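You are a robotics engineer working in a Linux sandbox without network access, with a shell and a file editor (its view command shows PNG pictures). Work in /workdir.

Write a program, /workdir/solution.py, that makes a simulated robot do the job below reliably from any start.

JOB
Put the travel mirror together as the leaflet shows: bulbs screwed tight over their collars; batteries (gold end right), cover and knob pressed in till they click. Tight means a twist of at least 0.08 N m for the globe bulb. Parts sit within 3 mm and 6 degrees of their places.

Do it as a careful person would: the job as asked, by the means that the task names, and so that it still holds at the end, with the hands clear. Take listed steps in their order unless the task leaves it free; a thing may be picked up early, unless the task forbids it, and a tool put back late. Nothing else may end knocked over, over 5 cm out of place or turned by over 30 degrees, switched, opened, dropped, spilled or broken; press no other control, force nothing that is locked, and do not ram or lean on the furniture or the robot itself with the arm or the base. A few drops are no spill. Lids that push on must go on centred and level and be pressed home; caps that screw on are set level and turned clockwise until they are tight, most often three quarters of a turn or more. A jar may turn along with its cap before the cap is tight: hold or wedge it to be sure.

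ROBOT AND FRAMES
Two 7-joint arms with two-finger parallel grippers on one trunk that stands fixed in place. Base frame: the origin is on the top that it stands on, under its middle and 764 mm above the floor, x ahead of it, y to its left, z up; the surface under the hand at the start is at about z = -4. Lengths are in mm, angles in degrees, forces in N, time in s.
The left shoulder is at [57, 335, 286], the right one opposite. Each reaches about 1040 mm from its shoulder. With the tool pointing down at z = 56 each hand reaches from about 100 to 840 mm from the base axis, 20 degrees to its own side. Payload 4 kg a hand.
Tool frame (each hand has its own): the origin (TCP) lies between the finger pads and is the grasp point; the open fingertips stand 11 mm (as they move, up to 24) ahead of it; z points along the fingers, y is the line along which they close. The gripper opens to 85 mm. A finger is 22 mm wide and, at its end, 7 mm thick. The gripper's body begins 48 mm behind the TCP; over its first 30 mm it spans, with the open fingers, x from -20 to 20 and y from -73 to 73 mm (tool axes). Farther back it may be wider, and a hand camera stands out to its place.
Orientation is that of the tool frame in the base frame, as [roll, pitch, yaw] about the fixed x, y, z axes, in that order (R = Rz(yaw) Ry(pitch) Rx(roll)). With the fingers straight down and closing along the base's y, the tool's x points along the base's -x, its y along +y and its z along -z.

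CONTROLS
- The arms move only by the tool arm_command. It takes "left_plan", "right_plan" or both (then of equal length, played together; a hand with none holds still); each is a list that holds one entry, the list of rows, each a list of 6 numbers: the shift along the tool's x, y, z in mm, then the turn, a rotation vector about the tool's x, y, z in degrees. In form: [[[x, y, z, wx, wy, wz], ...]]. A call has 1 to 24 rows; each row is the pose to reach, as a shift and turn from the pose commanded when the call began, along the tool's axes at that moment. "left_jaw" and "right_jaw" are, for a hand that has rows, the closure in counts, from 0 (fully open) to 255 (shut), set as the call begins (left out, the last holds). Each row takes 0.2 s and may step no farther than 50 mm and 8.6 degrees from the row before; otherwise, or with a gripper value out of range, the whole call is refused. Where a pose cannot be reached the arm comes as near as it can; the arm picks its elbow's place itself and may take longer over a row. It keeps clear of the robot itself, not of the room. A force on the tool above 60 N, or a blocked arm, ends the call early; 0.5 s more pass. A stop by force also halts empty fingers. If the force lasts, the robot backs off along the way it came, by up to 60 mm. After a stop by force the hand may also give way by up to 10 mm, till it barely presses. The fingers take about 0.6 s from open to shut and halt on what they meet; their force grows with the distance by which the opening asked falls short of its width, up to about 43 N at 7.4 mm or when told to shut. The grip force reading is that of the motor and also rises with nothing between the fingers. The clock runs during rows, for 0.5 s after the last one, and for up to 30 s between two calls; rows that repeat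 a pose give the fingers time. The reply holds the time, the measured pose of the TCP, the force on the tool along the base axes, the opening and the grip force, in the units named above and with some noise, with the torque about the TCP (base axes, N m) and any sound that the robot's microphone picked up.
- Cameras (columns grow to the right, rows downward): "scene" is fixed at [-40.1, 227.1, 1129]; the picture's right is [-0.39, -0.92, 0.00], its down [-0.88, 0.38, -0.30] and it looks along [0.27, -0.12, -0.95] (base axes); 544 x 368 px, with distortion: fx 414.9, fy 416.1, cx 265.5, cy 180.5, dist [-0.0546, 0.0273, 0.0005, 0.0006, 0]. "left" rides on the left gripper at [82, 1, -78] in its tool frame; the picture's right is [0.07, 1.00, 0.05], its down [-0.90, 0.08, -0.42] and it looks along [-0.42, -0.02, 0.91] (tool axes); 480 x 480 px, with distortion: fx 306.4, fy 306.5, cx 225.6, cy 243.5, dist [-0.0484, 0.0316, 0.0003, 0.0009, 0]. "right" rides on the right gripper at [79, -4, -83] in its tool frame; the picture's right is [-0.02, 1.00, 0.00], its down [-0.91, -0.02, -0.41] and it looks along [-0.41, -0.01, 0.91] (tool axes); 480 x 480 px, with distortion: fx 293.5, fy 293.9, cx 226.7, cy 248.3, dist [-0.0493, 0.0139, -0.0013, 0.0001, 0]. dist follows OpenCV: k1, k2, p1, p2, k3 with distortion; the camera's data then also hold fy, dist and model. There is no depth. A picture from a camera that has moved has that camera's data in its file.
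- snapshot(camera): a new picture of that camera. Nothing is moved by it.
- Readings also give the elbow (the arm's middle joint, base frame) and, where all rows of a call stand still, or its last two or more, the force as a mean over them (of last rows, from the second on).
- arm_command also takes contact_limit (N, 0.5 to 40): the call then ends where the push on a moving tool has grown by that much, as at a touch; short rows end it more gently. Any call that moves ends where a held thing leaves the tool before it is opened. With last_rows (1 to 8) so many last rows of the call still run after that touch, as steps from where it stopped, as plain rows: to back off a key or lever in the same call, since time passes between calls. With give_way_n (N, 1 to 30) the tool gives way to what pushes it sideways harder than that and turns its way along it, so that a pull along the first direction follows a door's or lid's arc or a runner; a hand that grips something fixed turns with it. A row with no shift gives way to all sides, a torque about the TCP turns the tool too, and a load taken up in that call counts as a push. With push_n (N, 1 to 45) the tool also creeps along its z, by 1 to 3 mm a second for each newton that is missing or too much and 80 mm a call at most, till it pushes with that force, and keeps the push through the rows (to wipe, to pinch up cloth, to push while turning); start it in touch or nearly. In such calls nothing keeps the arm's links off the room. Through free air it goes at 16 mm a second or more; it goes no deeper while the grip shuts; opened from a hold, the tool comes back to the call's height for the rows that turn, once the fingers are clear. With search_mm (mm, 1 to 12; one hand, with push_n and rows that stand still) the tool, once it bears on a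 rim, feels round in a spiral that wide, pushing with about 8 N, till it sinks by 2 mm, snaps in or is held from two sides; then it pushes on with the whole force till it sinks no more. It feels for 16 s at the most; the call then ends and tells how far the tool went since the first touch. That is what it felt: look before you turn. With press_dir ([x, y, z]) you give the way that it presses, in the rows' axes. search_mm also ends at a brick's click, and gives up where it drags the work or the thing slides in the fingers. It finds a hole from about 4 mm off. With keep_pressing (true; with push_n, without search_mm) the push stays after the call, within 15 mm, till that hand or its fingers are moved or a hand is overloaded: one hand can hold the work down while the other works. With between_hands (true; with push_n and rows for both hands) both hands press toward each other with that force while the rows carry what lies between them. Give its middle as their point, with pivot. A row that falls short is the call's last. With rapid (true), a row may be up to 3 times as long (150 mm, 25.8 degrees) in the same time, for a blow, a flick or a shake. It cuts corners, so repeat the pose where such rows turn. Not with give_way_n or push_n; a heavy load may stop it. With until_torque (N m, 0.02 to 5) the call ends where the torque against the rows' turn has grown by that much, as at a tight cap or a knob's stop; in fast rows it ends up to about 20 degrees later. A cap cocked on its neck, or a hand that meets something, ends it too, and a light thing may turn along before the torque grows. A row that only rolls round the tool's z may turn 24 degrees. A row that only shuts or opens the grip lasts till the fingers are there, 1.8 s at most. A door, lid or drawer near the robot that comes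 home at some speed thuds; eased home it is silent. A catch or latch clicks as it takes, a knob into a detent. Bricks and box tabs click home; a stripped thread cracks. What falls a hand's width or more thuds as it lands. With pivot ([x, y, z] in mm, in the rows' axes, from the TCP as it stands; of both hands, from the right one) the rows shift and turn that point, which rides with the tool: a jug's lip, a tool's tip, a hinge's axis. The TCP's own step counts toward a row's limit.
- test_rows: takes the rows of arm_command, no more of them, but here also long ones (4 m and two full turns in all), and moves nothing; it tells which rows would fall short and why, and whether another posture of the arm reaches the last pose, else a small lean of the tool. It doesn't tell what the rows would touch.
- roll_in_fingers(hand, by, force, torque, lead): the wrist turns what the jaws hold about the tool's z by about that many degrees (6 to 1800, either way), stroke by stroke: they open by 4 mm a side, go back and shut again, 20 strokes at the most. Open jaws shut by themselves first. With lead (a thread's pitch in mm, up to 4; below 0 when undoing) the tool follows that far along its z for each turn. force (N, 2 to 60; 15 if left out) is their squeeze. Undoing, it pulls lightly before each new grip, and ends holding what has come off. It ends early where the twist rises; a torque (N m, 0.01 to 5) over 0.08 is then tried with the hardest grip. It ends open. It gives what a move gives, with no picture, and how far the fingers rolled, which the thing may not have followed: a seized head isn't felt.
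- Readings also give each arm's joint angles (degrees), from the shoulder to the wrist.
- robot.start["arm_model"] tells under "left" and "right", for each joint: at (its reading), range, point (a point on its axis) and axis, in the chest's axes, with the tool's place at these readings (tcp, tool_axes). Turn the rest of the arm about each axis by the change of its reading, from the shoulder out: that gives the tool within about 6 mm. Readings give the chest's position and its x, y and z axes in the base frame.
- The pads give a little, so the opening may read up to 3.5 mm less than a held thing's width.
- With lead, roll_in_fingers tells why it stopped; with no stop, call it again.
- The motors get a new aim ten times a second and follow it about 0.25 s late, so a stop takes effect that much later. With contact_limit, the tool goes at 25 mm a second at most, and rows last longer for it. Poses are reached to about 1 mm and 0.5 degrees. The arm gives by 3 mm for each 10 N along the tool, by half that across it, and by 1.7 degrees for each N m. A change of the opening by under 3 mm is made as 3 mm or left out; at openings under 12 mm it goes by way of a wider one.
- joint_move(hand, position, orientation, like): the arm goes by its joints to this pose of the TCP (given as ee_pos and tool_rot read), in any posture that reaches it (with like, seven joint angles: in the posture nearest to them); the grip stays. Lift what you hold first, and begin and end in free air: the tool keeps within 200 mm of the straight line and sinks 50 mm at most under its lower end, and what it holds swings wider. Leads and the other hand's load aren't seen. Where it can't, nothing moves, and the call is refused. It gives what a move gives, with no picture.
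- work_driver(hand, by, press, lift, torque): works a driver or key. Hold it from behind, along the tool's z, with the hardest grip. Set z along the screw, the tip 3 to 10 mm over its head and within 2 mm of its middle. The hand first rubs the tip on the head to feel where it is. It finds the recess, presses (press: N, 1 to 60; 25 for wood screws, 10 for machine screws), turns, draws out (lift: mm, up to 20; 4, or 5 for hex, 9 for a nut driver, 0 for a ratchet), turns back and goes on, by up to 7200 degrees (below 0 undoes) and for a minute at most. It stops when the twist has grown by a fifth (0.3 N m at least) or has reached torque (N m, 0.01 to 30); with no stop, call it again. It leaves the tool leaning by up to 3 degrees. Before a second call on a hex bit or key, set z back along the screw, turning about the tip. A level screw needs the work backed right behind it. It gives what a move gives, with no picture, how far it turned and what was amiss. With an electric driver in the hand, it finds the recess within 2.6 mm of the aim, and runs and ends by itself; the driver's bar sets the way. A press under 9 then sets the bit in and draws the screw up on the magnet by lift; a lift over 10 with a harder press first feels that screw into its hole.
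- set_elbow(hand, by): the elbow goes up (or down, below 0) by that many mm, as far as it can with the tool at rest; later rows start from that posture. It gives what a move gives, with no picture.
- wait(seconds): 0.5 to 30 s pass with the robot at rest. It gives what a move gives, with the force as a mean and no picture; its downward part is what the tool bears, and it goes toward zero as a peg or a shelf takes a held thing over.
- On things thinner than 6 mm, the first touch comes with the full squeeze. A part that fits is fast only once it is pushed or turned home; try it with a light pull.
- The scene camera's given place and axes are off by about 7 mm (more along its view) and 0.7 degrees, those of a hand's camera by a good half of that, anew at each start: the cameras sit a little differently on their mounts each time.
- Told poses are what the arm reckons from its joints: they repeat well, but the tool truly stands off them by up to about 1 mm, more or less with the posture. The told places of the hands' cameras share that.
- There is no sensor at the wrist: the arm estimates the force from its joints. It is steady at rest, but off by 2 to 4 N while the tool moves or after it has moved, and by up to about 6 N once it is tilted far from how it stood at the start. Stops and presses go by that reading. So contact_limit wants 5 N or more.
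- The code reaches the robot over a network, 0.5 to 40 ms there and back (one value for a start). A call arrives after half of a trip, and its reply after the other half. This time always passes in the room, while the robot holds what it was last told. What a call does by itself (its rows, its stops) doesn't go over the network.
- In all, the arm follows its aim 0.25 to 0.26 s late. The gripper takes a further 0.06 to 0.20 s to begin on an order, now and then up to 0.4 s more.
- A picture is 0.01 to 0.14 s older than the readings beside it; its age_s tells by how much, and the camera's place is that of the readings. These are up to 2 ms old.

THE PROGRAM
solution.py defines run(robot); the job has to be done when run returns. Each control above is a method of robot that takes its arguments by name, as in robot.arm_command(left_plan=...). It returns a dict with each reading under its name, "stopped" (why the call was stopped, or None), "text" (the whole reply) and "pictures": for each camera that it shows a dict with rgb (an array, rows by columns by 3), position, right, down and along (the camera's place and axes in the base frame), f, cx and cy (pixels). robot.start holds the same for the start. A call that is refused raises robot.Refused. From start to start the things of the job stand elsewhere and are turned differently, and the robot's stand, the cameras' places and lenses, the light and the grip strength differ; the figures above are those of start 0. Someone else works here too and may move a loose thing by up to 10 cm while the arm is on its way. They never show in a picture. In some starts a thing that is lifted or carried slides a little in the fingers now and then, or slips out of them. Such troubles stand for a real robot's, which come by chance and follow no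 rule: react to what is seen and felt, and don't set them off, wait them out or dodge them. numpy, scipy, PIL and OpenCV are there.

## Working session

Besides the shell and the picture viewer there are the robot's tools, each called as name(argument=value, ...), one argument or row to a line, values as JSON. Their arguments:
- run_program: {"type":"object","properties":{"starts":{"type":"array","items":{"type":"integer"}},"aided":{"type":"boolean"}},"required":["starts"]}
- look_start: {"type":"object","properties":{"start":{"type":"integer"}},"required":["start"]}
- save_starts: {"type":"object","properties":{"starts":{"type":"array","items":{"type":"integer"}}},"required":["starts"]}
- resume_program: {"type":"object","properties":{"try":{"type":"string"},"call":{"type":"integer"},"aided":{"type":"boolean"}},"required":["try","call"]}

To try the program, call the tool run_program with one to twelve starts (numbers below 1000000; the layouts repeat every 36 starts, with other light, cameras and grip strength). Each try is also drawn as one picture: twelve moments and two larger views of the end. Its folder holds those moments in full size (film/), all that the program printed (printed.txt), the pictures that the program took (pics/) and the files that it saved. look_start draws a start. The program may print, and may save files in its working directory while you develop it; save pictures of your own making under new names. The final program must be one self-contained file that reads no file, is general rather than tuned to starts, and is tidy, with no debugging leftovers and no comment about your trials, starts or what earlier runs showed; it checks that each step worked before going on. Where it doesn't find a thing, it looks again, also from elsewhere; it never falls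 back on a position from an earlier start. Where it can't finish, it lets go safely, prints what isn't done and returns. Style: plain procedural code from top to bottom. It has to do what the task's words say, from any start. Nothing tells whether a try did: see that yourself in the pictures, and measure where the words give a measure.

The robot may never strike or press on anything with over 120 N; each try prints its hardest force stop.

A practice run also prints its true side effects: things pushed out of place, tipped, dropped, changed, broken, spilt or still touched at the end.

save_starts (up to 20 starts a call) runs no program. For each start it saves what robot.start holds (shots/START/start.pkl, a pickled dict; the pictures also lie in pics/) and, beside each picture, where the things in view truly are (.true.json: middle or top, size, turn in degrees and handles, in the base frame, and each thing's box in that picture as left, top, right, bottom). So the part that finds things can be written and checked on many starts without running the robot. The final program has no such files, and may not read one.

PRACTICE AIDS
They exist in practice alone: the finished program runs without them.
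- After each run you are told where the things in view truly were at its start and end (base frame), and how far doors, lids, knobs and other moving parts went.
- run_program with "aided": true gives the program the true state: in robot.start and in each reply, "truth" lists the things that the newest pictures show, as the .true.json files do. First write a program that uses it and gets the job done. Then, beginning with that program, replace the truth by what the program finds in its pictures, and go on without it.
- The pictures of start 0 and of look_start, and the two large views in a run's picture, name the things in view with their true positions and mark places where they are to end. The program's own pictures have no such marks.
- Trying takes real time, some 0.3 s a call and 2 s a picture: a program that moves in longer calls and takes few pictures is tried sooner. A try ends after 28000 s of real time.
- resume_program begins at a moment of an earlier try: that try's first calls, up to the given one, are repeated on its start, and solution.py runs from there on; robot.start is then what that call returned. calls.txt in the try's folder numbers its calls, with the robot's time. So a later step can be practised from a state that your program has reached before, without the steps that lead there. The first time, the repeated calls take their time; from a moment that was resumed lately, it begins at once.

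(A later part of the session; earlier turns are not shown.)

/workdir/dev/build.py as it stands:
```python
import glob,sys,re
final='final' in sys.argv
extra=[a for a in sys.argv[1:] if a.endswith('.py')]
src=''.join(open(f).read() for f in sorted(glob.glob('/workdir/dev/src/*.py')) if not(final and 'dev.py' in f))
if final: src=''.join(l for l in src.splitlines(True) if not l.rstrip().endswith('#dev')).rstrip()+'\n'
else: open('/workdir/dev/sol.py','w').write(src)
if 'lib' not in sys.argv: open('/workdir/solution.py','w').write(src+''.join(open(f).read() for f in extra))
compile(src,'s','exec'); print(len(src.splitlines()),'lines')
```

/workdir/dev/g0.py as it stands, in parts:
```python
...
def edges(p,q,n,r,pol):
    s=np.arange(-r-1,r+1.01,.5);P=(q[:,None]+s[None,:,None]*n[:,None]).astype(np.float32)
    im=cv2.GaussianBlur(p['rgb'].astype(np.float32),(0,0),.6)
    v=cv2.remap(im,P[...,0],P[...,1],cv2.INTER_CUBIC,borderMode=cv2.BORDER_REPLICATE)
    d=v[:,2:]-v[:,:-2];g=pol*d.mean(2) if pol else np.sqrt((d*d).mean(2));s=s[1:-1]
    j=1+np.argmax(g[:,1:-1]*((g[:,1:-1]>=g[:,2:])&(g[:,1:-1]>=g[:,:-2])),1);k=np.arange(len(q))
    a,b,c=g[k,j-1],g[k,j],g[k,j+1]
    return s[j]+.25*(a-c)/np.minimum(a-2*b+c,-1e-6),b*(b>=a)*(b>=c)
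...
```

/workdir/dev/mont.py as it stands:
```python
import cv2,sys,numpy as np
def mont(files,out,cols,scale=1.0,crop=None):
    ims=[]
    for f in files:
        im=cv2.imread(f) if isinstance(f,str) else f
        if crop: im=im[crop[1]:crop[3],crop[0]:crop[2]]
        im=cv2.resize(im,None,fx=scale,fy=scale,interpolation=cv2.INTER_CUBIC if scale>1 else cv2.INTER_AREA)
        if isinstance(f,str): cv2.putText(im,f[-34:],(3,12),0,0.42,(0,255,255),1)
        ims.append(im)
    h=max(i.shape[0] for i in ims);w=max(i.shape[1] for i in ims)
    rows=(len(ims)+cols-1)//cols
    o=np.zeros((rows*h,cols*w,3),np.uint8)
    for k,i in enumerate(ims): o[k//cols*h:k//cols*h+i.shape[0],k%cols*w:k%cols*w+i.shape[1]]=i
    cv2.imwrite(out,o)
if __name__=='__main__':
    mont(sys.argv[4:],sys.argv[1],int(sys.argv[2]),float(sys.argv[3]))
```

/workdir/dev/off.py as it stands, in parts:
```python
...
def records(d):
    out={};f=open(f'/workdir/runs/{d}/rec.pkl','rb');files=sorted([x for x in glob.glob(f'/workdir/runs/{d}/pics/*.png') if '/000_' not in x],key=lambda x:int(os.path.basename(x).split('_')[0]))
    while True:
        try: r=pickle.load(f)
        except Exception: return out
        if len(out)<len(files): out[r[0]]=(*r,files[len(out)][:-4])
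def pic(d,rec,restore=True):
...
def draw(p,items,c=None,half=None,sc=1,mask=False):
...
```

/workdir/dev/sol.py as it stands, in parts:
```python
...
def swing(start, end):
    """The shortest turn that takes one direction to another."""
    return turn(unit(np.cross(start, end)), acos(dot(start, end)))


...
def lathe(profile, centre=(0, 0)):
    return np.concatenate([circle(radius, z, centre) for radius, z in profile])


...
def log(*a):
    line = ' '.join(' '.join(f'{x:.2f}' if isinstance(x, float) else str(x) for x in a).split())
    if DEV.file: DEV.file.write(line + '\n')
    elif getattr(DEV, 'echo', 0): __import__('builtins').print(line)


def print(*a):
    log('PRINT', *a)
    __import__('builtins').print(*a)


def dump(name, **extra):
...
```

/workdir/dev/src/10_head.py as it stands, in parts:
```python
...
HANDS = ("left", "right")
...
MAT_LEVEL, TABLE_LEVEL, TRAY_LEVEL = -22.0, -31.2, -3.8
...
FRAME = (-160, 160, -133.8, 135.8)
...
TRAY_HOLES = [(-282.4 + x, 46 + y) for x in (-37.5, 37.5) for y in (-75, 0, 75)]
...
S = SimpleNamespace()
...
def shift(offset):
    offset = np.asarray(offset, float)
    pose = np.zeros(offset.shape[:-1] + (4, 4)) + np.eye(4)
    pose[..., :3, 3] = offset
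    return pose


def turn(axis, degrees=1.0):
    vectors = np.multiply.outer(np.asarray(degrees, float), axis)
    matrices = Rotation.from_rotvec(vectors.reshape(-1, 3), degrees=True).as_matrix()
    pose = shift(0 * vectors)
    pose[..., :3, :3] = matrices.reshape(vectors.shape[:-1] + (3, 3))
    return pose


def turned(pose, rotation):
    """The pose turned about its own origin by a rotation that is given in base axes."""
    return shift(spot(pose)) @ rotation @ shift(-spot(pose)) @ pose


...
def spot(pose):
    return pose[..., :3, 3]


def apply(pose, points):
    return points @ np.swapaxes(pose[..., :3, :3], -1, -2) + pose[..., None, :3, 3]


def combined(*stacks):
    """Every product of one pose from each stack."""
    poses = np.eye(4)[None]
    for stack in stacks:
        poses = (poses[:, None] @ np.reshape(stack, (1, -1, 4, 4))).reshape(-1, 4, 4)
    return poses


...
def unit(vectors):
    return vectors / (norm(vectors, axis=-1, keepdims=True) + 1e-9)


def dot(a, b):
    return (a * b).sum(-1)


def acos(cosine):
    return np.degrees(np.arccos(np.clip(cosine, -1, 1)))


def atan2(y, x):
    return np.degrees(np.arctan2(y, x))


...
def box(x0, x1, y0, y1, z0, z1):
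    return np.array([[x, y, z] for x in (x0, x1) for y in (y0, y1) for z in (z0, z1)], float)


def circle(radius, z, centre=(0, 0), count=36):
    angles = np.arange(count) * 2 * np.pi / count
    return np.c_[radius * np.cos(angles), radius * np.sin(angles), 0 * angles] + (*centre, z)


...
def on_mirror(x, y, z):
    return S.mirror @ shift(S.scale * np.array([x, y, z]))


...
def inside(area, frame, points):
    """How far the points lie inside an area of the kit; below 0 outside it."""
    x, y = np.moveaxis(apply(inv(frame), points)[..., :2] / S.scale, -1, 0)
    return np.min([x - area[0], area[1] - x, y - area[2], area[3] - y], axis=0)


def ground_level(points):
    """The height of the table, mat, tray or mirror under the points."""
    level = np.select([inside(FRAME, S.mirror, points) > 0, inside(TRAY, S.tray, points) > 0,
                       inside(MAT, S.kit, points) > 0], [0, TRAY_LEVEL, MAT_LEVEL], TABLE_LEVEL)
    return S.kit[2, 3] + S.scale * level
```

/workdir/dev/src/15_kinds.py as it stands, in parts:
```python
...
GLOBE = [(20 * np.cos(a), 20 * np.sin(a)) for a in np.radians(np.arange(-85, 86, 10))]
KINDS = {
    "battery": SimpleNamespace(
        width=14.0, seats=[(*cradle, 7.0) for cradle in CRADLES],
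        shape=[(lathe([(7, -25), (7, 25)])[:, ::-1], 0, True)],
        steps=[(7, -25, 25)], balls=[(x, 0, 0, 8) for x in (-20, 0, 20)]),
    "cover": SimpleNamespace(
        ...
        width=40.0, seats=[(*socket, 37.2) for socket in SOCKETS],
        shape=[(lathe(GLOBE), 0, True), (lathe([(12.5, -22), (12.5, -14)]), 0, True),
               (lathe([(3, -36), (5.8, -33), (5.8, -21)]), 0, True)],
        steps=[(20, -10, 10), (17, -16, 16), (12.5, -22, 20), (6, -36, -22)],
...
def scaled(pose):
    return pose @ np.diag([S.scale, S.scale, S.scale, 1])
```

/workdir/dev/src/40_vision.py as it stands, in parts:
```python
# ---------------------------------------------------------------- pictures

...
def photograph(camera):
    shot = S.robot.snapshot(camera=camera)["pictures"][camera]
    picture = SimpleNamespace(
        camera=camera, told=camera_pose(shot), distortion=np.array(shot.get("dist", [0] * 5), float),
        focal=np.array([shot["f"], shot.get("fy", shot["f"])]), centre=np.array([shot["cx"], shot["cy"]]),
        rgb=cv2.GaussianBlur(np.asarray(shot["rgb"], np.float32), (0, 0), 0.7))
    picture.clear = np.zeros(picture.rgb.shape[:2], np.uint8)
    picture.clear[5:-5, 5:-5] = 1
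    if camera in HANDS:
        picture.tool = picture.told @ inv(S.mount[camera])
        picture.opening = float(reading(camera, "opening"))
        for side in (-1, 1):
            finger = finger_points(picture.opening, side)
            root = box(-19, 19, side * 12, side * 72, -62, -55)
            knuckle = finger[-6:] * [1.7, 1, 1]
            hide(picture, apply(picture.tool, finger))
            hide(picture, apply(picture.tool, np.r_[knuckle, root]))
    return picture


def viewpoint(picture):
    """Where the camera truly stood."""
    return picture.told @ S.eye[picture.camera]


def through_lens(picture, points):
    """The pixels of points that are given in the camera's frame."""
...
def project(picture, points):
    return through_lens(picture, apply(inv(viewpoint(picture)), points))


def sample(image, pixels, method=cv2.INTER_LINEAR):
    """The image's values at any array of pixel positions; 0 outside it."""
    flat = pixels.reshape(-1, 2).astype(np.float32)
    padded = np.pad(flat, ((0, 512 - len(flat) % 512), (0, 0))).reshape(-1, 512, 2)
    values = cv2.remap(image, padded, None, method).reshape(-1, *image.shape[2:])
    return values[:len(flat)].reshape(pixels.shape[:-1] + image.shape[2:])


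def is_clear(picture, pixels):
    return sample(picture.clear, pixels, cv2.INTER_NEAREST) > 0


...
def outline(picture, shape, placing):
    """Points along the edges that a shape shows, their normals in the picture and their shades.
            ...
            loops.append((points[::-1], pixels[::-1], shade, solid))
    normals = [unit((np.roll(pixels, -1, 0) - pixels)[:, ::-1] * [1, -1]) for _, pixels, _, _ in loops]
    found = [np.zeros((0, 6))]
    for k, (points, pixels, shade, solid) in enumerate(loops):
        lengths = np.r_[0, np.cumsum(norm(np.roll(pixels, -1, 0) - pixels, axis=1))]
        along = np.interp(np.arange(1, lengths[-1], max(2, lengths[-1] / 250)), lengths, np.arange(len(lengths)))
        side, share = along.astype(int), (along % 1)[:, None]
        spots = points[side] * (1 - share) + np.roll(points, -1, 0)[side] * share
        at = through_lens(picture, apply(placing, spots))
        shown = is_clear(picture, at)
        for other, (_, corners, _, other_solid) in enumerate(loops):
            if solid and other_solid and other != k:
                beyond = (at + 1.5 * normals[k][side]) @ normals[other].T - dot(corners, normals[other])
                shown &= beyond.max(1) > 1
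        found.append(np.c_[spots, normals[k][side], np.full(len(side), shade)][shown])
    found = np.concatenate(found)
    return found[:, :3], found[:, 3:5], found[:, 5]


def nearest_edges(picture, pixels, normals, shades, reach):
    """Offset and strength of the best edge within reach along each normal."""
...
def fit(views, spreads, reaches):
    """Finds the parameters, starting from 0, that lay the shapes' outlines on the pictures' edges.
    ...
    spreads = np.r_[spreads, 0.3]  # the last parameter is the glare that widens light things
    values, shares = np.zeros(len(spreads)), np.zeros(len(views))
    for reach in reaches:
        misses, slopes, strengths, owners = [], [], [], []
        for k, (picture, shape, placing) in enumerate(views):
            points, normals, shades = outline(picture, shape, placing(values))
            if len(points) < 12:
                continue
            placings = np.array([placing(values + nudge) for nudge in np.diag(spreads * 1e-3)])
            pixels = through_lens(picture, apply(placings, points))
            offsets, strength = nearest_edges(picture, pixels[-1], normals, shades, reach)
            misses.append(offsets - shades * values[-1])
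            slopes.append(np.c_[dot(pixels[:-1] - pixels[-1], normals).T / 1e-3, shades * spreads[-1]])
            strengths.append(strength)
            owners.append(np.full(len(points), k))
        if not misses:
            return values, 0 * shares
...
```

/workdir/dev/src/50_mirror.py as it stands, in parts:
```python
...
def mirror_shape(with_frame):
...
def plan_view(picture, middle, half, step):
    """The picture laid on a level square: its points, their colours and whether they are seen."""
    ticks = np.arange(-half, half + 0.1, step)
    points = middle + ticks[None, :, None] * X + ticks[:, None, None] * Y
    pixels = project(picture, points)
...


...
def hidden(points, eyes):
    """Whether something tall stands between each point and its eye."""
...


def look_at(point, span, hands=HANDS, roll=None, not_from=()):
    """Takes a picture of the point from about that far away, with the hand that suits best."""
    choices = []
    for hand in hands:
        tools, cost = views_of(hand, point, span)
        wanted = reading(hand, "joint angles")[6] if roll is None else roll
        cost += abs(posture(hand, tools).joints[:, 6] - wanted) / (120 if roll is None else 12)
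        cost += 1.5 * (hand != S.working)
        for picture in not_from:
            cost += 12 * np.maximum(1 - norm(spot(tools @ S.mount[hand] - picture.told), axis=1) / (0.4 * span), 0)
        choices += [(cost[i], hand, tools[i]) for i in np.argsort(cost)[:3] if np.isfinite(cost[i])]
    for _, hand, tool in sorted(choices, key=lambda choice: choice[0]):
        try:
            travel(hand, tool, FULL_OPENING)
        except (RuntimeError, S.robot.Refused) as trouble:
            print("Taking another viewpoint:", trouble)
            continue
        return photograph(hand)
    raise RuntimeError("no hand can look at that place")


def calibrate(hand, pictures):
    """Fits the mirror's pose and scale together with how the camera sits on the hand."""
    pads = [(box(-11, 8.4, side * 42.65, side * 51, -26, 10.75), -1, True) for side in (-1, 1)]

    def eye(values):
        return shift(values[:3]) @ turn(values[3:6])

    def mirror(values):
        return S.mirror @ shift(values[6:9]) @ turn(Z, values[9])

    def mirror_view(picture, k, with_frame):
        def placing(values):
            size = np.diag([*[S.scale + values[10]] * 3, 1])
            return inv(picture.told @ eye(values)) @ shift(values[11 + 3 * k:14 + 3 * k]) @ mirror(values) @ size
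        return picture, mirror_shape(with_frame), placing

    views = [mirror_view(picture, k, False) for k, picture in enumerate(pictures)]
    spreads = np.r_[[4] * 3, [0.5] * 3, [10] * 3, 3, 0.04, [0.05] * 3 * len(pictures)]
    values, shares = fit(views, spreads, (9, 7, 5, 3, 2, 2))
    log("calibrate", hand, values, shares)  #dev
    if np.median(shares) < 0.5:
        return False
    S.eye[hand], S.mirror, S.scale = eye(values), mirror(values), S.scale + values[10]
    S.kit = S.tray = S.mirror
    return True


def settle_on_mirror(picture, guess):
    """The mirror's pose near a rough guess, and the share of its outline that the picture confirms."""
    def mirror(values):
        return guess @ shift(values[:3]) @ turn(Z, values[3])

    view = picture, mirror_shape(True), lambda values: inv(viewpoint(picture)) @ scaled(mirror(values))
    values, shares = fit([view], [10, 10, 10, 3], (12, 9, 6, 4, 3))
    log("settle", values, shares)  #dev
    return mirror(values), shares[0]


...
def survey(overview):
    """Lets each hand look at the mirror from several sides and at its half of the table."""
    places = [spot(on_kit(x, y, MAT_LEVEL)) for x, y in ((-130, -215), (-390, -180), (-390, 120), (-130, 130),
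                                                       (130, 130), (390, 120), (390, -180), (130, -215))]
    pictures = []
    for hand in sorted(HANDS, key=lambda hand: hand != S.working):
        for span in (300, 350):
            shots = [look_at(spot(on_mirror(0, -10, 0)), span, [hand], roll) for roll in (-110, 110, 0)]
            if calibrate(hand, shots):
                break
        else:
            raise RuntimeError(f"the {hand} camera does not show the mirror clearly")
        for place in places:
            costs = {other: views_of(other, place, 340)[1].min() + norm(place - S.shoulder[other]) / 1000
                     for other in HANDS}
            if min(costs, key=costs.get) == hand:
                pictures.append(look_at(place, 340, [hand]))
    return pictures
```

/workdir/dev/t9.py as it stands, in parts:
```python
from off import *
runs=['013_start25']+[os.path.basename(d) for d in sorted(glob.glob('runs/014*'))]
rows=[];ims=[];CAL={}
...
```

View /workdir/v/a.png

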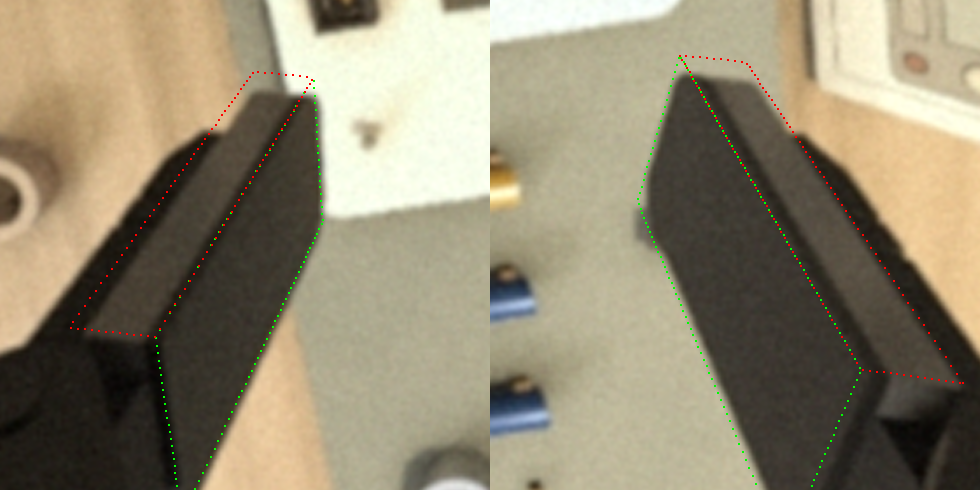

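```bash
cd /workdir && python3 - <<'E'
def sub(f,a,b):
    s=open('dev/src/'+f).read(); assert s.count(a)==1,(f,a,s.count(a)); open('dev/src/'+f,'w').write(s.replace(a,b))
s=open('dev/src/50_mirror.py').read()
i=s.index('def calibrate');j=s.index('def settle_on_mirror')
s=s[:i]+'''def calibrate(hand, pictures):
    """Fits the mirror's pose and scale together with how the camera sits on the hand."""
    pads = [(np.array([[-11, y, -20], [-11, y, 11], [8, y, 11]]), -1, True) for y in (-42.65, 42.65)]

    def eye(values):
        return S.eye[hand] @ nudge(values)

    def mirror(values):
        return S.mirror @ shift(values[6:9]) @ turn(Z, values[9])

    def mirror_view(k, picture):
        def placing(values):
            arm_error, size = shift(values[11 + 3 * k:14 + 3 * k]), np.diag([*[S.scale + values[10]] * 3, 1])
            return inv(picture.told @ eye(values)) @ arm_error @ mirror(values) @ size
        return picture, mirror_shape(False), placing

    def pad_view(picture):
        whole = SimpleNamespace(**{**vars(picture), "clear": np.ones_like(picture.clear)})
        return whole, pads, lambda values: inv(S.mount[hand] @ eye(values))

    views = [mirror_view(k, picture) for k, picture in enumerate(pictures)]
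    spreads = np.r_[[4] * 3, [0.5] * 3, [10] * 3, 3, 0.04, [0.3] * 3 * len(pictures)]
    for more, reaches in (([], (9, 7, 5, 3)), ([pad_view(picture) for picture in pictures], (6, 4, 3, 2, 2))):
        values, shares = fit(views + more, spreads, reaches)
        log("calibrate", hand, values[:11], values[-1], shares)  #dev
        if np.median(shares[:len(views)]) < 0.6:
            return False
        S.eye[hand], S.mirror, S.scale = eye(values), mirror(values), S.scale + values[10]
    S.kit = S.tray = S.mirror
    log("mirror", spot(S.mirror), float(atan2(S.mirror[1, 0], S.mirror[0, 0])), float(S.scale * 320))  #dev
    return True


'''+s[j:]
s=s.replace("/ (0.4 * span), 0)","/ (0.62 * span), 0)")
s=s.replace('''            shots = [look_at(spot(on_mirror(0, -10, 0)), span, [hand], roll) for roll in (-110, 110, 0)]
''','''            shots = []
            for roll in (-100, 100, 0):
                shots.append(look_at(spot(on_mirror(0, -10, 0)), span, [hand], roll, shots))
''')
open('dev/src/50_mirror.py','w').write(s)
sub('10_head.py','def turned(pose','''def nudge(values):
    return shift(values[:3]) @ turn(values[3:6])


def turned(pose''')
sub('15_kinds.py','(12.5, -14)]), 0, True)','(12.5, -15.6)]), 0, True)')
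sub('15_kinds.py','(5.8, -21)]','(5.8, -22)]')
sub('40_vision.py','''        at = through_lens(picture, apply(placing, spots))
        shown = is_clear(picture, at)
        for other, (_, corners, _, other_solid) in enumerate(loops):
            if solid and other_solid and other != k:
                beyond = (at + 1.5 * normals[k][side]) @ normals[other].T - dot(corners, normals[other])
                shown &= beyond.max(1) > 1
''','''        seen = apply(placing, spots)
        at = through_lens(picture, seen)
        shown = is_clear(picture, at)
        for other, (rim, corners, _, other_solid) in enumerate(loops):
            if solid and other_solid and other != k:
                beyond = (at + 1.5 * normals[k][side]) @ normals[other].T - dot(corners, normals[other])
                in_front = norm(seen, axis=1) < norm(apply(placing, rim), axis=1).mean() - 12
                shown &= (beyond.max(1) > 1) | (in_front & (shade == 0))
''')
sub('40_vision.py','values + nudge) for nudge in','values + little) for little in')
sub('40_vision.py','''    picture.clear = np.zeros''','''    across, down = (cv2.Sobel(picture.rgb, cv2.CV_32F, k, 1 - k, ksize=5, scale=1 / 128) for k in (1, 0))
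    picture.grain = np.dstack([(across ** 2 - down ** 2).mean(2), (2 * across * down).mean(2)])
    picture.grain /= (across ** 2 + down ** 2).mean(2)[..., None] + 5  # the edges' doubled directions
    picture.clear = np.zeros''')
open('dev/sub.py','w').write('''def sub(f,a,b):
    s=open('/workdir/dev/src/'+f).read(); assert s.count(a)==1,(f,a,s.count(a)); open('/workdir/dev/src/'+f,'w').write(s.replace(a,b))
def redef(name,text):
    import glob,re
    for f in sorted(glob.glob('/workdir/dev/src/*.py')):
        s=open(f).read();m=re.search(r'^def '+name+r'\\(.*?(?=^\\S|\\Z)',s,re.S|re.M)
        if m: open(f,'w').write(s[:m.start()]+(text.strip('\\n')+'\\n\\n\\n' if text else '')+s[m.end():]);return
    raise KeyError(name)
''')
E
cat > dev/src/60_parts.py <<'E'
# ---------------------------------------------------------------- finding the parts

def along_edges(picture, pixels, normals):
    """Near 1 where the picture has an edge with that normal, near 0 or below elsewhere."""
    x, y = normals[..., 0], normals[..., 1]
    return dot(sample(picture.grain, pixels), np.stack([x * x - y * y, 2 * x * y], -1))


def ring_score(picture, middles, first, second):
    """How well circles with these middles and radius vectors lie on edges."""
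    at = project(picture, middles).astype(np.float32)
    a, b = (project(picture, middles + radius).astype(np.float32) - at for radius in (first, second))
    return np.mean([-along_edges(picture, at + a * x + b * y, unit(b * x - a * y))
                    for x, y, _ in circle(1, 0, count=20).astype(np.float32)], axis=0)


def peaks(score, least, most):
    """The grid places of the highest local maxima."""
    score = score.astype(np.float32)
    places = np.argwhere((score > least) & (score == cv2.dilate(score, np.ones((9, 9), np.uint8))))
    return sorted(map(tuple, places), key=lambda place: -score[place])[:most]


def resting(picture, point, height):
    """Where the line of sight through the point passes that high over the ground."""
    eye = spot(viewpoint(picture))
    levels = S.kit[2, 3] + S.scale * np.array([0, TRAY_LEVEL, MAT_LEVEL, TABLE_LEVEL])
    points = eye + np.outer((levels + height * S.scale - eye[2]) / (point[2] - eye[2]), point - eye)
    return points[np.argmax(ground_level(points) >= levels - 0.1)]


def ground_view(picture, height):
    """The plan view of what the picture shows about that high over the mat."""
    eye = viewpoint(picture)
    level = S.kit[2, 3] + S.scale * (MAT_LEVEL + height)
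    span = (level - eye[2, 3]) / min(eye[2, 2], -0.5)
    middle = (spot(eye) + span * eye[:3, 2]) * (X + Y) + level * Z
    return plan_view(picture, middle, min(span, 340), 2)


def round_guesses(picture, kind):
    radius, height = KINDS[kind].width / 2 * S.scale, {"bulb": 24, "collar": 13, "knob": 15}[kind]
    points, colours, seen = ground_view(picture, height)
    middles, score = points[seen], np.zeros(seen.shape)
    if kind == "bulb":
        sight = unit(middles - spot(viewpoint(picture)))
        first = unit(np.cross(sight, Y))
        score[seen] = ring_score(picture, middles, radius * first, radius * np.cross(sight, first))
        return [shift(resting(picture, points[place], 20)) for place in peaks(score, 0.42, 10)]
    radii = [radius, 11.1 * S.scale] if kind == "collar" else [radius]
    score[seen] = np.mean([ring_score(picture, middles, r * X, r * Y) for r in radii], axis=0)
    return [shift(resting(picture, points[place], 16) - 8 * S.scale * Z) for place in peaks(score, 0.42, 20)]


def battery_guesses(picture):
    points, colours, seen = ground_view(picture, 7)
    blueness = np.log((picture.rgb[..., 2] + 15) / (picture.rgb[..., 0] + 15))
    plan = sample(cv2.GaussianBlur(blueness, (0, 0), 2), project(picture, points))
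    trials = combined(turn(Z, np.arange(0, 360, 10)), shift(np.outer(np.arange(-6, 25, 2), X)))
    blue, gold = (S.scale * box(a, b, -3, 3, 1, 2) for a, b in ((-21, 3), (11, 21)))
    guesses = []
    for place in peaks((plan - np.median(plan[seen])) * seen, 0.35, 14):
        poses = shift(resting(picture, points[place], 7)) @ trials
        at_blue, at_gold = (sample(blueness, project(picture, apply(poses, end))) for end in (blue, gold))
        contrast = at_blue.mean(1) - at_gold.mean(1)
        if contrast.max() > 0.7:
            guesses.append(poses[contrast.argmax()])
    return guesses


def cover_guesses(picture):
    points, colours, seen = ground_view(picture, 16)
    light, guesses = np.log(colours.min(2) + 20), []
    middle = np.array(seen.shape) / 2
    for yaw in np.arange(0, 180, 2.0):
        rotation = cv2.getRotationMatrix2D(middle, yaw, 1)
        rows, known = (cv2.blur(cv2.warpAffine(image, rotation, seen.shape), (3, 1))
                       for image in (light, seen.astype(np.float32)))
        ridge = cv2.erode(rows, np.ones((9, 1))) - np.maximum(np.roll(rows, 10, 0), np.roll(rows, -10, 0))
        votes = np.clip(ridge / 0.08 - 1, -1, 1) * (cv2.erode(known, np.ones((21, 1))) > 0.99)
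        score = cv2.blur(votes, (int(119 * S.scale), 3), borderType=cv2.BORDER_CONSTANT)
        place = cv2.invertAffineTransform(rotation) @ [*cv2.minMaxLoc(score)[3], 1]
        top = resting(picture, points[0, 0] + 2 * np.r_[place, 0], 19.4)
        guesses.append((score.max(), shift(top - 9.7 * S.scale * Z) @ turn(Z, yaw)))
    return [pose for score, pose in sorted(guesses, key=lambda guess: -guess[0])[:3] if score > 0.4]


def adjust(kind, pose, pictures, spreads, reaches=(4, 3, 2, 2), shape=None):
    """Fits a part's pose to the pictures; the spreads are along and about the base axes."""
    def moved(values):
        return shift(values[:3]) @ turned(pose, turn(values[3:6]))

    def view(picture):
        to_camera = inv(viewpoint(picture))
        return picture, shape or KINDS[kind].shape, lambda values: to_camera @ scaled(moved(values))

    values, shares = fit([view(picture) for picture in pictures], spreads, reaches)
    return moved(values), shares


def bulb_direction(globe, pictures):
    """The pose of a bulb whose globe is known: its base points where the pictures show one."""
    poses = [globe, *combined(globe, turn(Z, np.arange(0, 360, 12)), turn(Y, [68, 95]))]
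    poses += [*combined(globe, turn(Z, np.arange(0, 360, 20)), turn(Y, [125, 150, 168]))]

    def score(pose):
        total = 0
        for picture in pictures:
            placing = inv(viewpoint(picture)) @ scaled(pose)
            points, normals, _ = outline(picture, KINDS["bulb"].shape, placing)
            on_base = norm(points, axis=1) > 21
            pixels = through_lens(picture, apply(placing, points[on_base]))
            total += (along_edges(picture, pixels, normals[on_base]) - 0.25).sum()
        return total

    return max(poses, key=score)


def tray_hole(point):
    """The pose of a bulb that stands in the tray's hole nearest to the point."""
    holes = S.tray @ shift(S.scale * np.array([(*hole, TRAY_LEVEL + 21.6) for hole in TRAY_HOLES]))
    return holes[norm(spot(holes) - point, axis=1).argmin()]


def confirm(kind, pose, picture):
    """Fits a guess to one picture. Returns the pose and the share of its outline that is there."""
    reaches = np.array([4, 3, 2, 2]) * np.sqrt(picture.focal[0] / norm(spot(pose - viewpoint(picture))))
    if kind == "bulb":
        globe, shares = adjust(kind, shift(spot(pose)), [picture], [3, 3, 2, 0.01, 0.01, 0.01], reaches,
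                               KINDS[kind].shape[:1])
        if shares[0] < 0.6:
            return globe, shares[0]
        pose, _ = adjust(kind, bulb_direction(globe, [picture]), [picture], [1, 1, 1, 8, 8, 8], reaches[1:])
        return pose, shares[0]
    tilt = 0.01 if kind == "cover" else 8
    pose, shares = adjust(kind, pose, [picture], [3, 3, 2, tilt, tilt, 6], reaches)
    return pose, shares[0]


def guesses_for(picture, kind):
    if kind == "battery":
        return battery_guesses(picture)
    return cover_guesses(picture) if kind == "cover" else round_guesses(picture, kind)


E
python3 dev/build.py lib && cat >> dev/off.py <<'E'
CAL=pickle.load(open('/workdir/dev/cal.pkl','rb'))
NAME={'battery':'battery','cover':'battery cover','knob':'dimmer knob','collar':'chrome collar','bulb':'globe bulb'}
SURVEYS=['013_start25']+[os.path.basename(d) for d in sorted(glob.glob('/workdir/runs/014*'))]
def survey_pics(d):
    R=records(d);st=pickle.load(open(f'/workdir/runs/{d}/st_survey.pkl','rb'))
    ps=[pic(d,R[n]) for _,n in st['pictures']];vars(S).update(st)
    for h in HANDS: S.eye[h],S.mirror,S.scale=CAL[d,h]
    S.kit=S.tray=S.mirror;T=[]
    for r in R.values():
        for t in r[3] or []:
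            if not any(t['name']==u['name'] and norm(np.subtract(t['centre'],u['centre']))<5 for u in T): T.append(t)
    return ps,T
def centre(kind,pose): return spot(pose)-(8*S.scale*pose[:3,2] if kind=='bulb' else 0)
def nearest(T,kind,pose):
    c=[t for t in T if t['name']==NAME[kind]]
    return min(c,key=lambda t:norm(centre(kind,pose)-t['centre'])) if c else dict(centre=[9999]*3,tilt=0,yaw=0)
def crop(p,kind,pose,size=96,txt='',ol=True):
    h=(34 if kind!='cover' else 130)*p.focal[0]/norm(spot(pose-viewpoint(p)))
    im=draw(p,[(KINDS[kind].shape,pose)] if ol else [],project(p,centre(kind,pose)[None])[0],h,size/2/h+1e-6)
    cv2.putText(im,txt,(1,9),0,.33,(0,255,255));return im
E
cat > dev/t11.py <<'E'
from off import *
out=[]
for d in SURVEYS[int(sys.argv[1])::2]:
    ps,T=survey_pics(d);tm={}
    for p in ps:
        for kind in KINDS:
            t0=time.time()
            for g in guesses_for(p,kind):
                pose,sh=confirm(kind,g,p);t=nearest(T,kind,pose);e=centre(kind,pose)-t['centre']
                pts=apply(scaled(pose),KINDS[kind].shape[0][0]);vis=is_clear(p,project(p,pts)).mean()
                out.append(dict(d=d,n=p.number,kind=kind,pose=pose,sh=sh,e=e,t=t,vis=vis,hid=bool(hidden(spot(pose),spot(viewpoint(p)))),mir=float(inside(FRAME,S.mirror,spot(pose)[None])[0]),slant=acos(unit(spot(viewpoint(p)-pose))[2]),im=crop(p,kind,pose,txt='%s %s %.2f'%(d[9:],kind[:3],sh))))
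            tm[kind]=tm.get(kind,0)+(time.time()-t0)/len(ps)
print({k:round(v,2) for k,v in tm.items()})
pickle.dump(out,open(f'/tmp/det{sys.argv[1]}.pkl','wb'))
E
cat > dev/t12.py <<'E'
from off import *
out=sum((pickle.load(open(f'/tmp/det{k}.pkl','rb')) for k in (0,1)),[])
bad=[]
for kind in KINDS:
    o=[x for x in out if x['kind']==kind and x['vis']>(.8 if kind!='cover' else .6) and not x['hid'] and x['slant']<52]
    T=[x for x in o if norm(x['e'][:2])<13];F=[x for x in o if norm(x['e'][:2])>=13 and (x['mir']<0 or kind!='knob')]
    print(kind,'objects',len({(x['d'],tuple(x['t']['centre'])) for x in T}),'true',len(T),np.sort([x['sh'] for x in T])[:8],'false',len(F),np.sort([x['sh'] for x in F])[::-1][:8],'err',np.percentile([abs(x['e']) for x in T],[50,90,100],axis=0).round(1).tolist())
    bad+=[x['im'] for x in sorted(T,key=lambda x:x['sh'])[:3]+sorted(T,key=lambda x:-norm(x['e']))[:3]]+([x['im'] for x in sorted(F,key=lambda x:-x['sh'])]+[np.zeros((96,96,3),np.uint8)]*6)[:6]
mont(bad,'v/a.png',12)
E
export OMP_NUM_THREADS=1; (python3 dev/t11.py 0 & python3 dev/t11.py 1; wait); python3 dev/t12.py
```

```text
1039 lines
{'battery': 0.03, 'cover': 0.15, 'knob': 0.18, 'collar': 0.19, 'bulb': 0.34}
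{'battery': 0.03, 'cover': 0.13, 'knob': 0.2, 'collar': 0.25, 'bulb': 0.4}
battery objects 37 true 98 [0.5  0.52 0.54 0.59 0.59 0.6  0.6  0.6 ] false 12 [1.   1.   0.96 0.93 0.85 0.8  0.76 0.68] err [[0.7, 0.7, 0.5], [2.1, 2.6, 1.2], [5.4, 6.6, 5.4]]
cover objects 3 true 12 [1. 1. 1. 1. 1. 1. 1. 1.] false 92 [1. 1. 1. 1. 1. 1. 1. 1.] err [[0.5, 0.3, 0.4], [0.8, 0.5, 1.6], [0.8, 0.5, 1.6]]
knob objects 1 true 2 [0.87 0.93] false 642 [0.95 0.95 0.94 0.94 0.94 0.94 0.94 0.93] err [[0.4, 1.2, 0.6], [0.5, 1.4, 1.0], [0.5, 1.5, 1.1]]
collar objects 66 true 169 [0.5  0.51 0.55 0.57 0.62 0.62 0.65 0.68] false 519 [0.69 0.67 0.66 0.65 0.64 0.63 0.63 0.62] err [[0.4, 0.5, 0.6], [1.3, 1.3, 2.0], [3.9, 4.7, 7.4]]
bulb objects 66 true 135 [0.4  0.4  0.47 0.48 0.52 0.55 0.56 0.58] false 515 [0.9  0.88 0.87 0.84 0.83 0.82 0.76 0.76] err [[3.9, 3.0, 8.7], [10.2, 8.1, 15.3], [12.1, 11.9, 16.9]]
```

View /workdir/v/a.png

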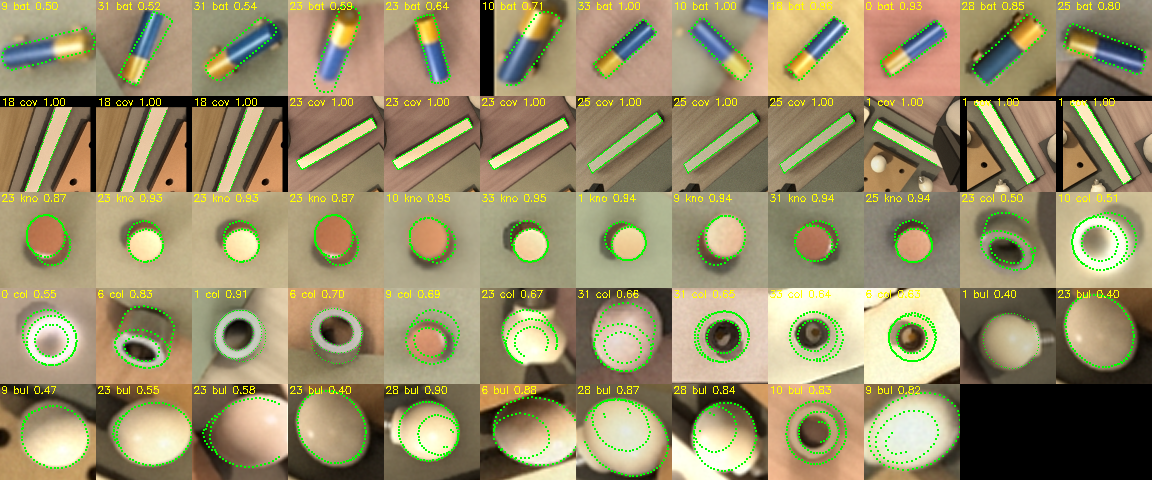

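```bash
cd /workdir && cat > /tmp/e.py <<'E'
import sys; sys.path.insert(0,'/workdir/dev')
from sub import *
redef('bulb_direction','''
def edge_votes(picture, shape, pose):
    """The points of a shape's outline, and for each from 0 to 1 how surely an edge runs there."""
    placing = inv(viewpoint(picture)) @ scaled(pose)
    points, normals, shades = outline(picture, shape, placing)
    pixels = through_lens(picture, apply(placing, points))
    _, strength = nearest_edges(picture, pixels, normals, shades, 2)
    return points, np.maximum(along_edges(picture, pixels, normals), 0) * strength / (strength + 4)


def bulb_direction(globe, picture):
    """The pose of a bulb whose globe is known: its base points where the picture shows one."""
    sight = unit(spot(globe - viewpoint(picture)))
    disc = apply(scaled(globe @ swing(-Z, sight)), lathe([(5, 0), (10, 0), (14, 0)]))
    white = np.percentile(sample(picture.rgb, project(picture, disc)).mean(1), 60)

    def score(pose):
        points, votes = edge_votes(picture, KINDS["bulb"].shape, pose)
        if pose[:3, 2] @ sight < 0.75:
            return (votes - 0.2)[norm(points, axis=1) > 21].sum()
        metal = sample(picture.rgb, project(picture, apply(scaled(pose), lathe([(4, -25), (4, -31)])))).mean(1)
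        return (votes - 0.2)[points[:, 2] < -22.1].sum() * 2 * (np.median(metal) < 0.7 * white)

    yaws = turn(Z, np.arange(0, 360, 12))
    return max([globe, *combined(globe, yaws, turn(Y, [68, 95])),
                *combined(globe, yaws[::2], turn(Y, [125, 150, 168]))], key=score)
''')
sub('60_parts.py','bulb_direction(globe, [picture])','bulb_direction(globe, picture)')
sub('60_parts.py','''            guesses.append(poses[contrast.argmax()])
''','''            poses = combined(poses[np.argsort(-contrast)[:12]], shift(np.outer([-1.5, 0, 1.5], Y)))
            guesses.append(max(poses, key=lambda pose: edge_votes(picture, KINDS["battery"].shape, pose)[1].mean()))
''')
sub('15_kinds.py','(lathe(GLOBE), 0, True), (lathe([(12.5, -22), (12.5, -15.6)]), 0, True)','(lathe(GLOBE), 1, True), (lathe([(12.5, -22), (12.5, -15.6)]), 1, True)')
sub('60_parts.py','if shares[0] < 0.6:','if shares[0] < 0.35:')
E
python3 /tmp/e.py && python3 dev/build.py lib && export OMP_NUM_THREADS=1; (python3 dev/t11.py 0 & python3 dev/t11.py 1; wait) 2>&1 | tail -3; python3 dev/t12.py; cat > dev/t13.py <<'E'
from off import *
out=sum((pickle.load(open(f'/tmp/det{k}.pkl','rb')) for k in (0,1)),[])
B={}
for x in sorted(out,key=lambda x:-x['slant']):
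    if x['kind']=='bulb' and x['vis']>.8 and norm(x['e'][:2])<17 and x['sh']>.35: B[x['d'],tuple(x['t']['centre'])]=x
ims=[]
for k,x in sorted(B.items(),key=lambda kv:-norm(kv[1]['e'])):
    im=x['im'].copy();cv2.putText(im,'%d/%d e%.0f'%(acos(x['pose'][2,2]),x['t']['tilt'],norm(x['e'])),(1,92),0,.33,(0,255,255));ims.append(im)
mont(ims[:48],'v/a.png',12)
E
python3 dev/t13.py
```

```text
1049 lines
  ret = ret.dtype.type(ret / rcount)
{'battery': 0.06, 'cover': 0.14, 'knob': 0.18, 'collar': 0.2, 'bulb': 0.39}
{'battery': 0.07, 'cover': 0.13, 'knob': 0.2, 'collar': 0.24, 'bulb': 0.58}
battery objects 37 true 98 [0.51 0.57 0.58 0.59 0.6  0.62 0.64 0.65] false 11 [1.   0.98 0.96 0.93 0.93 0.81 0.76 0.68] err [[0.7, 0.7, 0.4], [2.0, 2.1, 0.9], [3.8, 6.6, 5.2]]
cover objects 3 true 12 [1. 1. 1. 1. 1. 1. 1. 1.] false 92 [1. 1. 1. 1. 1. 1. 1. 1.] err [[0.5, 0.3, 0.4], [0.8, 0.5, 1.6], [0.8, 0.5, 1.6]]
knob objects 1 true 2 [0.87 0.93] false 642 [0.95 0.95 0.94 0.94 0.94 0.94 0.94 0.93] err [[0.4, 1.2, 0.6], [0.5, 1.4, 1.0], [0.5, 1.5, 1.1]]
collar objects 66 true 169 [0.5  0.51 0.55 0.57 0.62 0.62 0.65 0.68] false 519 [0.69 0.67 0.66 0.65 0.64 0.63 0.63 0.62] err [[0.4, 0.5, 0.6], [1.3, 1.3, 2.0], [3.9, 4.7, 7.4]]
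bulb objects 65 true 128 [0.47 0.5  0.61 0.63 0.63 0.65 0.69 0.69] false 524 [0.98 0.96 0.87 0.83 0.82 0.82 0.66 0.57] err [[1.1, 1.0, 1.5], [6.2, 5.7, 7.0], [12.6, 12.1, 14.4]]
```

View /workdir/v/a.png

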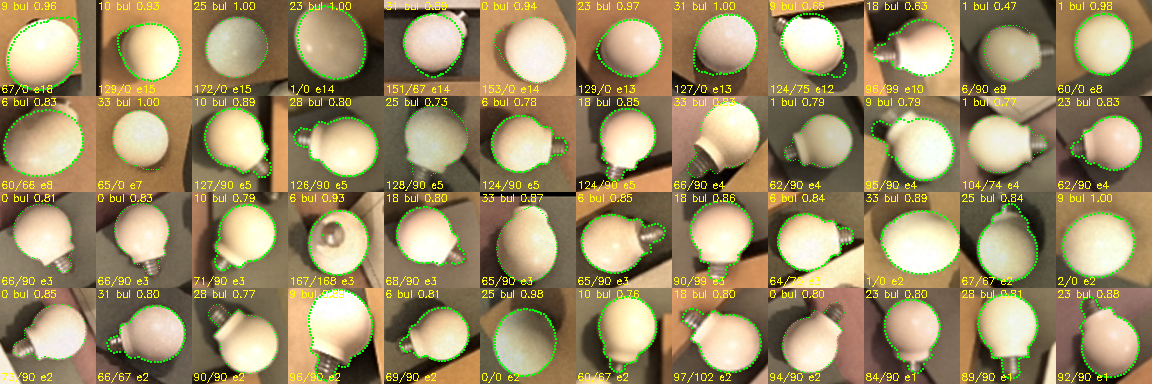

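```bash
cd /workdir && cat >> dev/off.py <<'E'
def oldpic(f,hand,op=85.3):
    r=pickle.load(open(f,'rb'));shot=list(r['pictures'].values())[0] if 'pictures' in r else r
    S.robot=SimpleNamespace(snapshot=lambda camera:{'pictures':{hand:shot}});S.reply[hand+'_opening']=op
    p=photograph(hand);p.raw=shot['rgb'];return p
E
cat > dev/t9.py <<'E'
from off import *
ps,T=survey_pics('014_start0');ims=[]
for f in ('005_start0/bulb','005_start0/tray'):
  p=oldpic(f'runs/{f}.pkl','left')
  for g in round_guesses(p,'bulb'):
    t=nearest(T,'bulb',g)
    if norm((spot(g)-t['centre'])[:2])>12 or t['tilt']!=90: continue
    gl,sh=adjust('bulb',g,[p],[3,3,.3,.01,.01,.01],shape=KINDS['bulb'].shape[:1])
    a=(spot(gl)-t['centre']);pose=gl@turn(Z,atan2(a[1],a[0]))@turn(Y,90)
    pose,s2=adjust('bulb',pose,[p],[1,1,.3,.01,.01,8])
    print(norm(spot(pose-viewpoint(p))),sh,s2,spot(gl),t['centre'])
    u=np.arange(-45,25,.2);v=np.arange(-25,25,.2);P=apply(scaled(pose),u[None,:,None]*Z+v[:,None,None]*Y)
    im=sample(np.ascontiguousarray(p.raw[...,::-1]),project(p,P),cv2.INTER_CUBIC).copy()
    for r,z in [*GLOBE,(12.5,-22),(12.5,-19),(12.5,-15.6),(3,-36),(5.8,-33),(5.8,-28),(5.8,-22)]:
        for s in(-1,1): cv2.circle(im,(int((z+45)*5),int((s*r+25)*5)),1,(0,255,0),-1)
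    ims.append(im)
mont(ims[:3],'v/a.png',3)
E
python3 dev/t9.py
```

```text
201.06827424914772 [0.74] [0.81] [437.73 479.42  23.31] [436.0, 471.0, 23.0]
180.9569262793606 [0.82] [0.91] [349.94 482.22  23.29] [350.0, 474.0, 23.0]
363.0401943751114 [0.92] [0.91] [349.61 482.38  23.28] [350.0, 474.0, 23.0]
361.0909407295848 [0.9] [0.76] [437.56 479.52  23.28] [436.0, 471.0, 23.0]
366.5130088993867 [0.87] [0.97] [492.9  453.44  23.29] [501.0, 456.0, 23.0]
```

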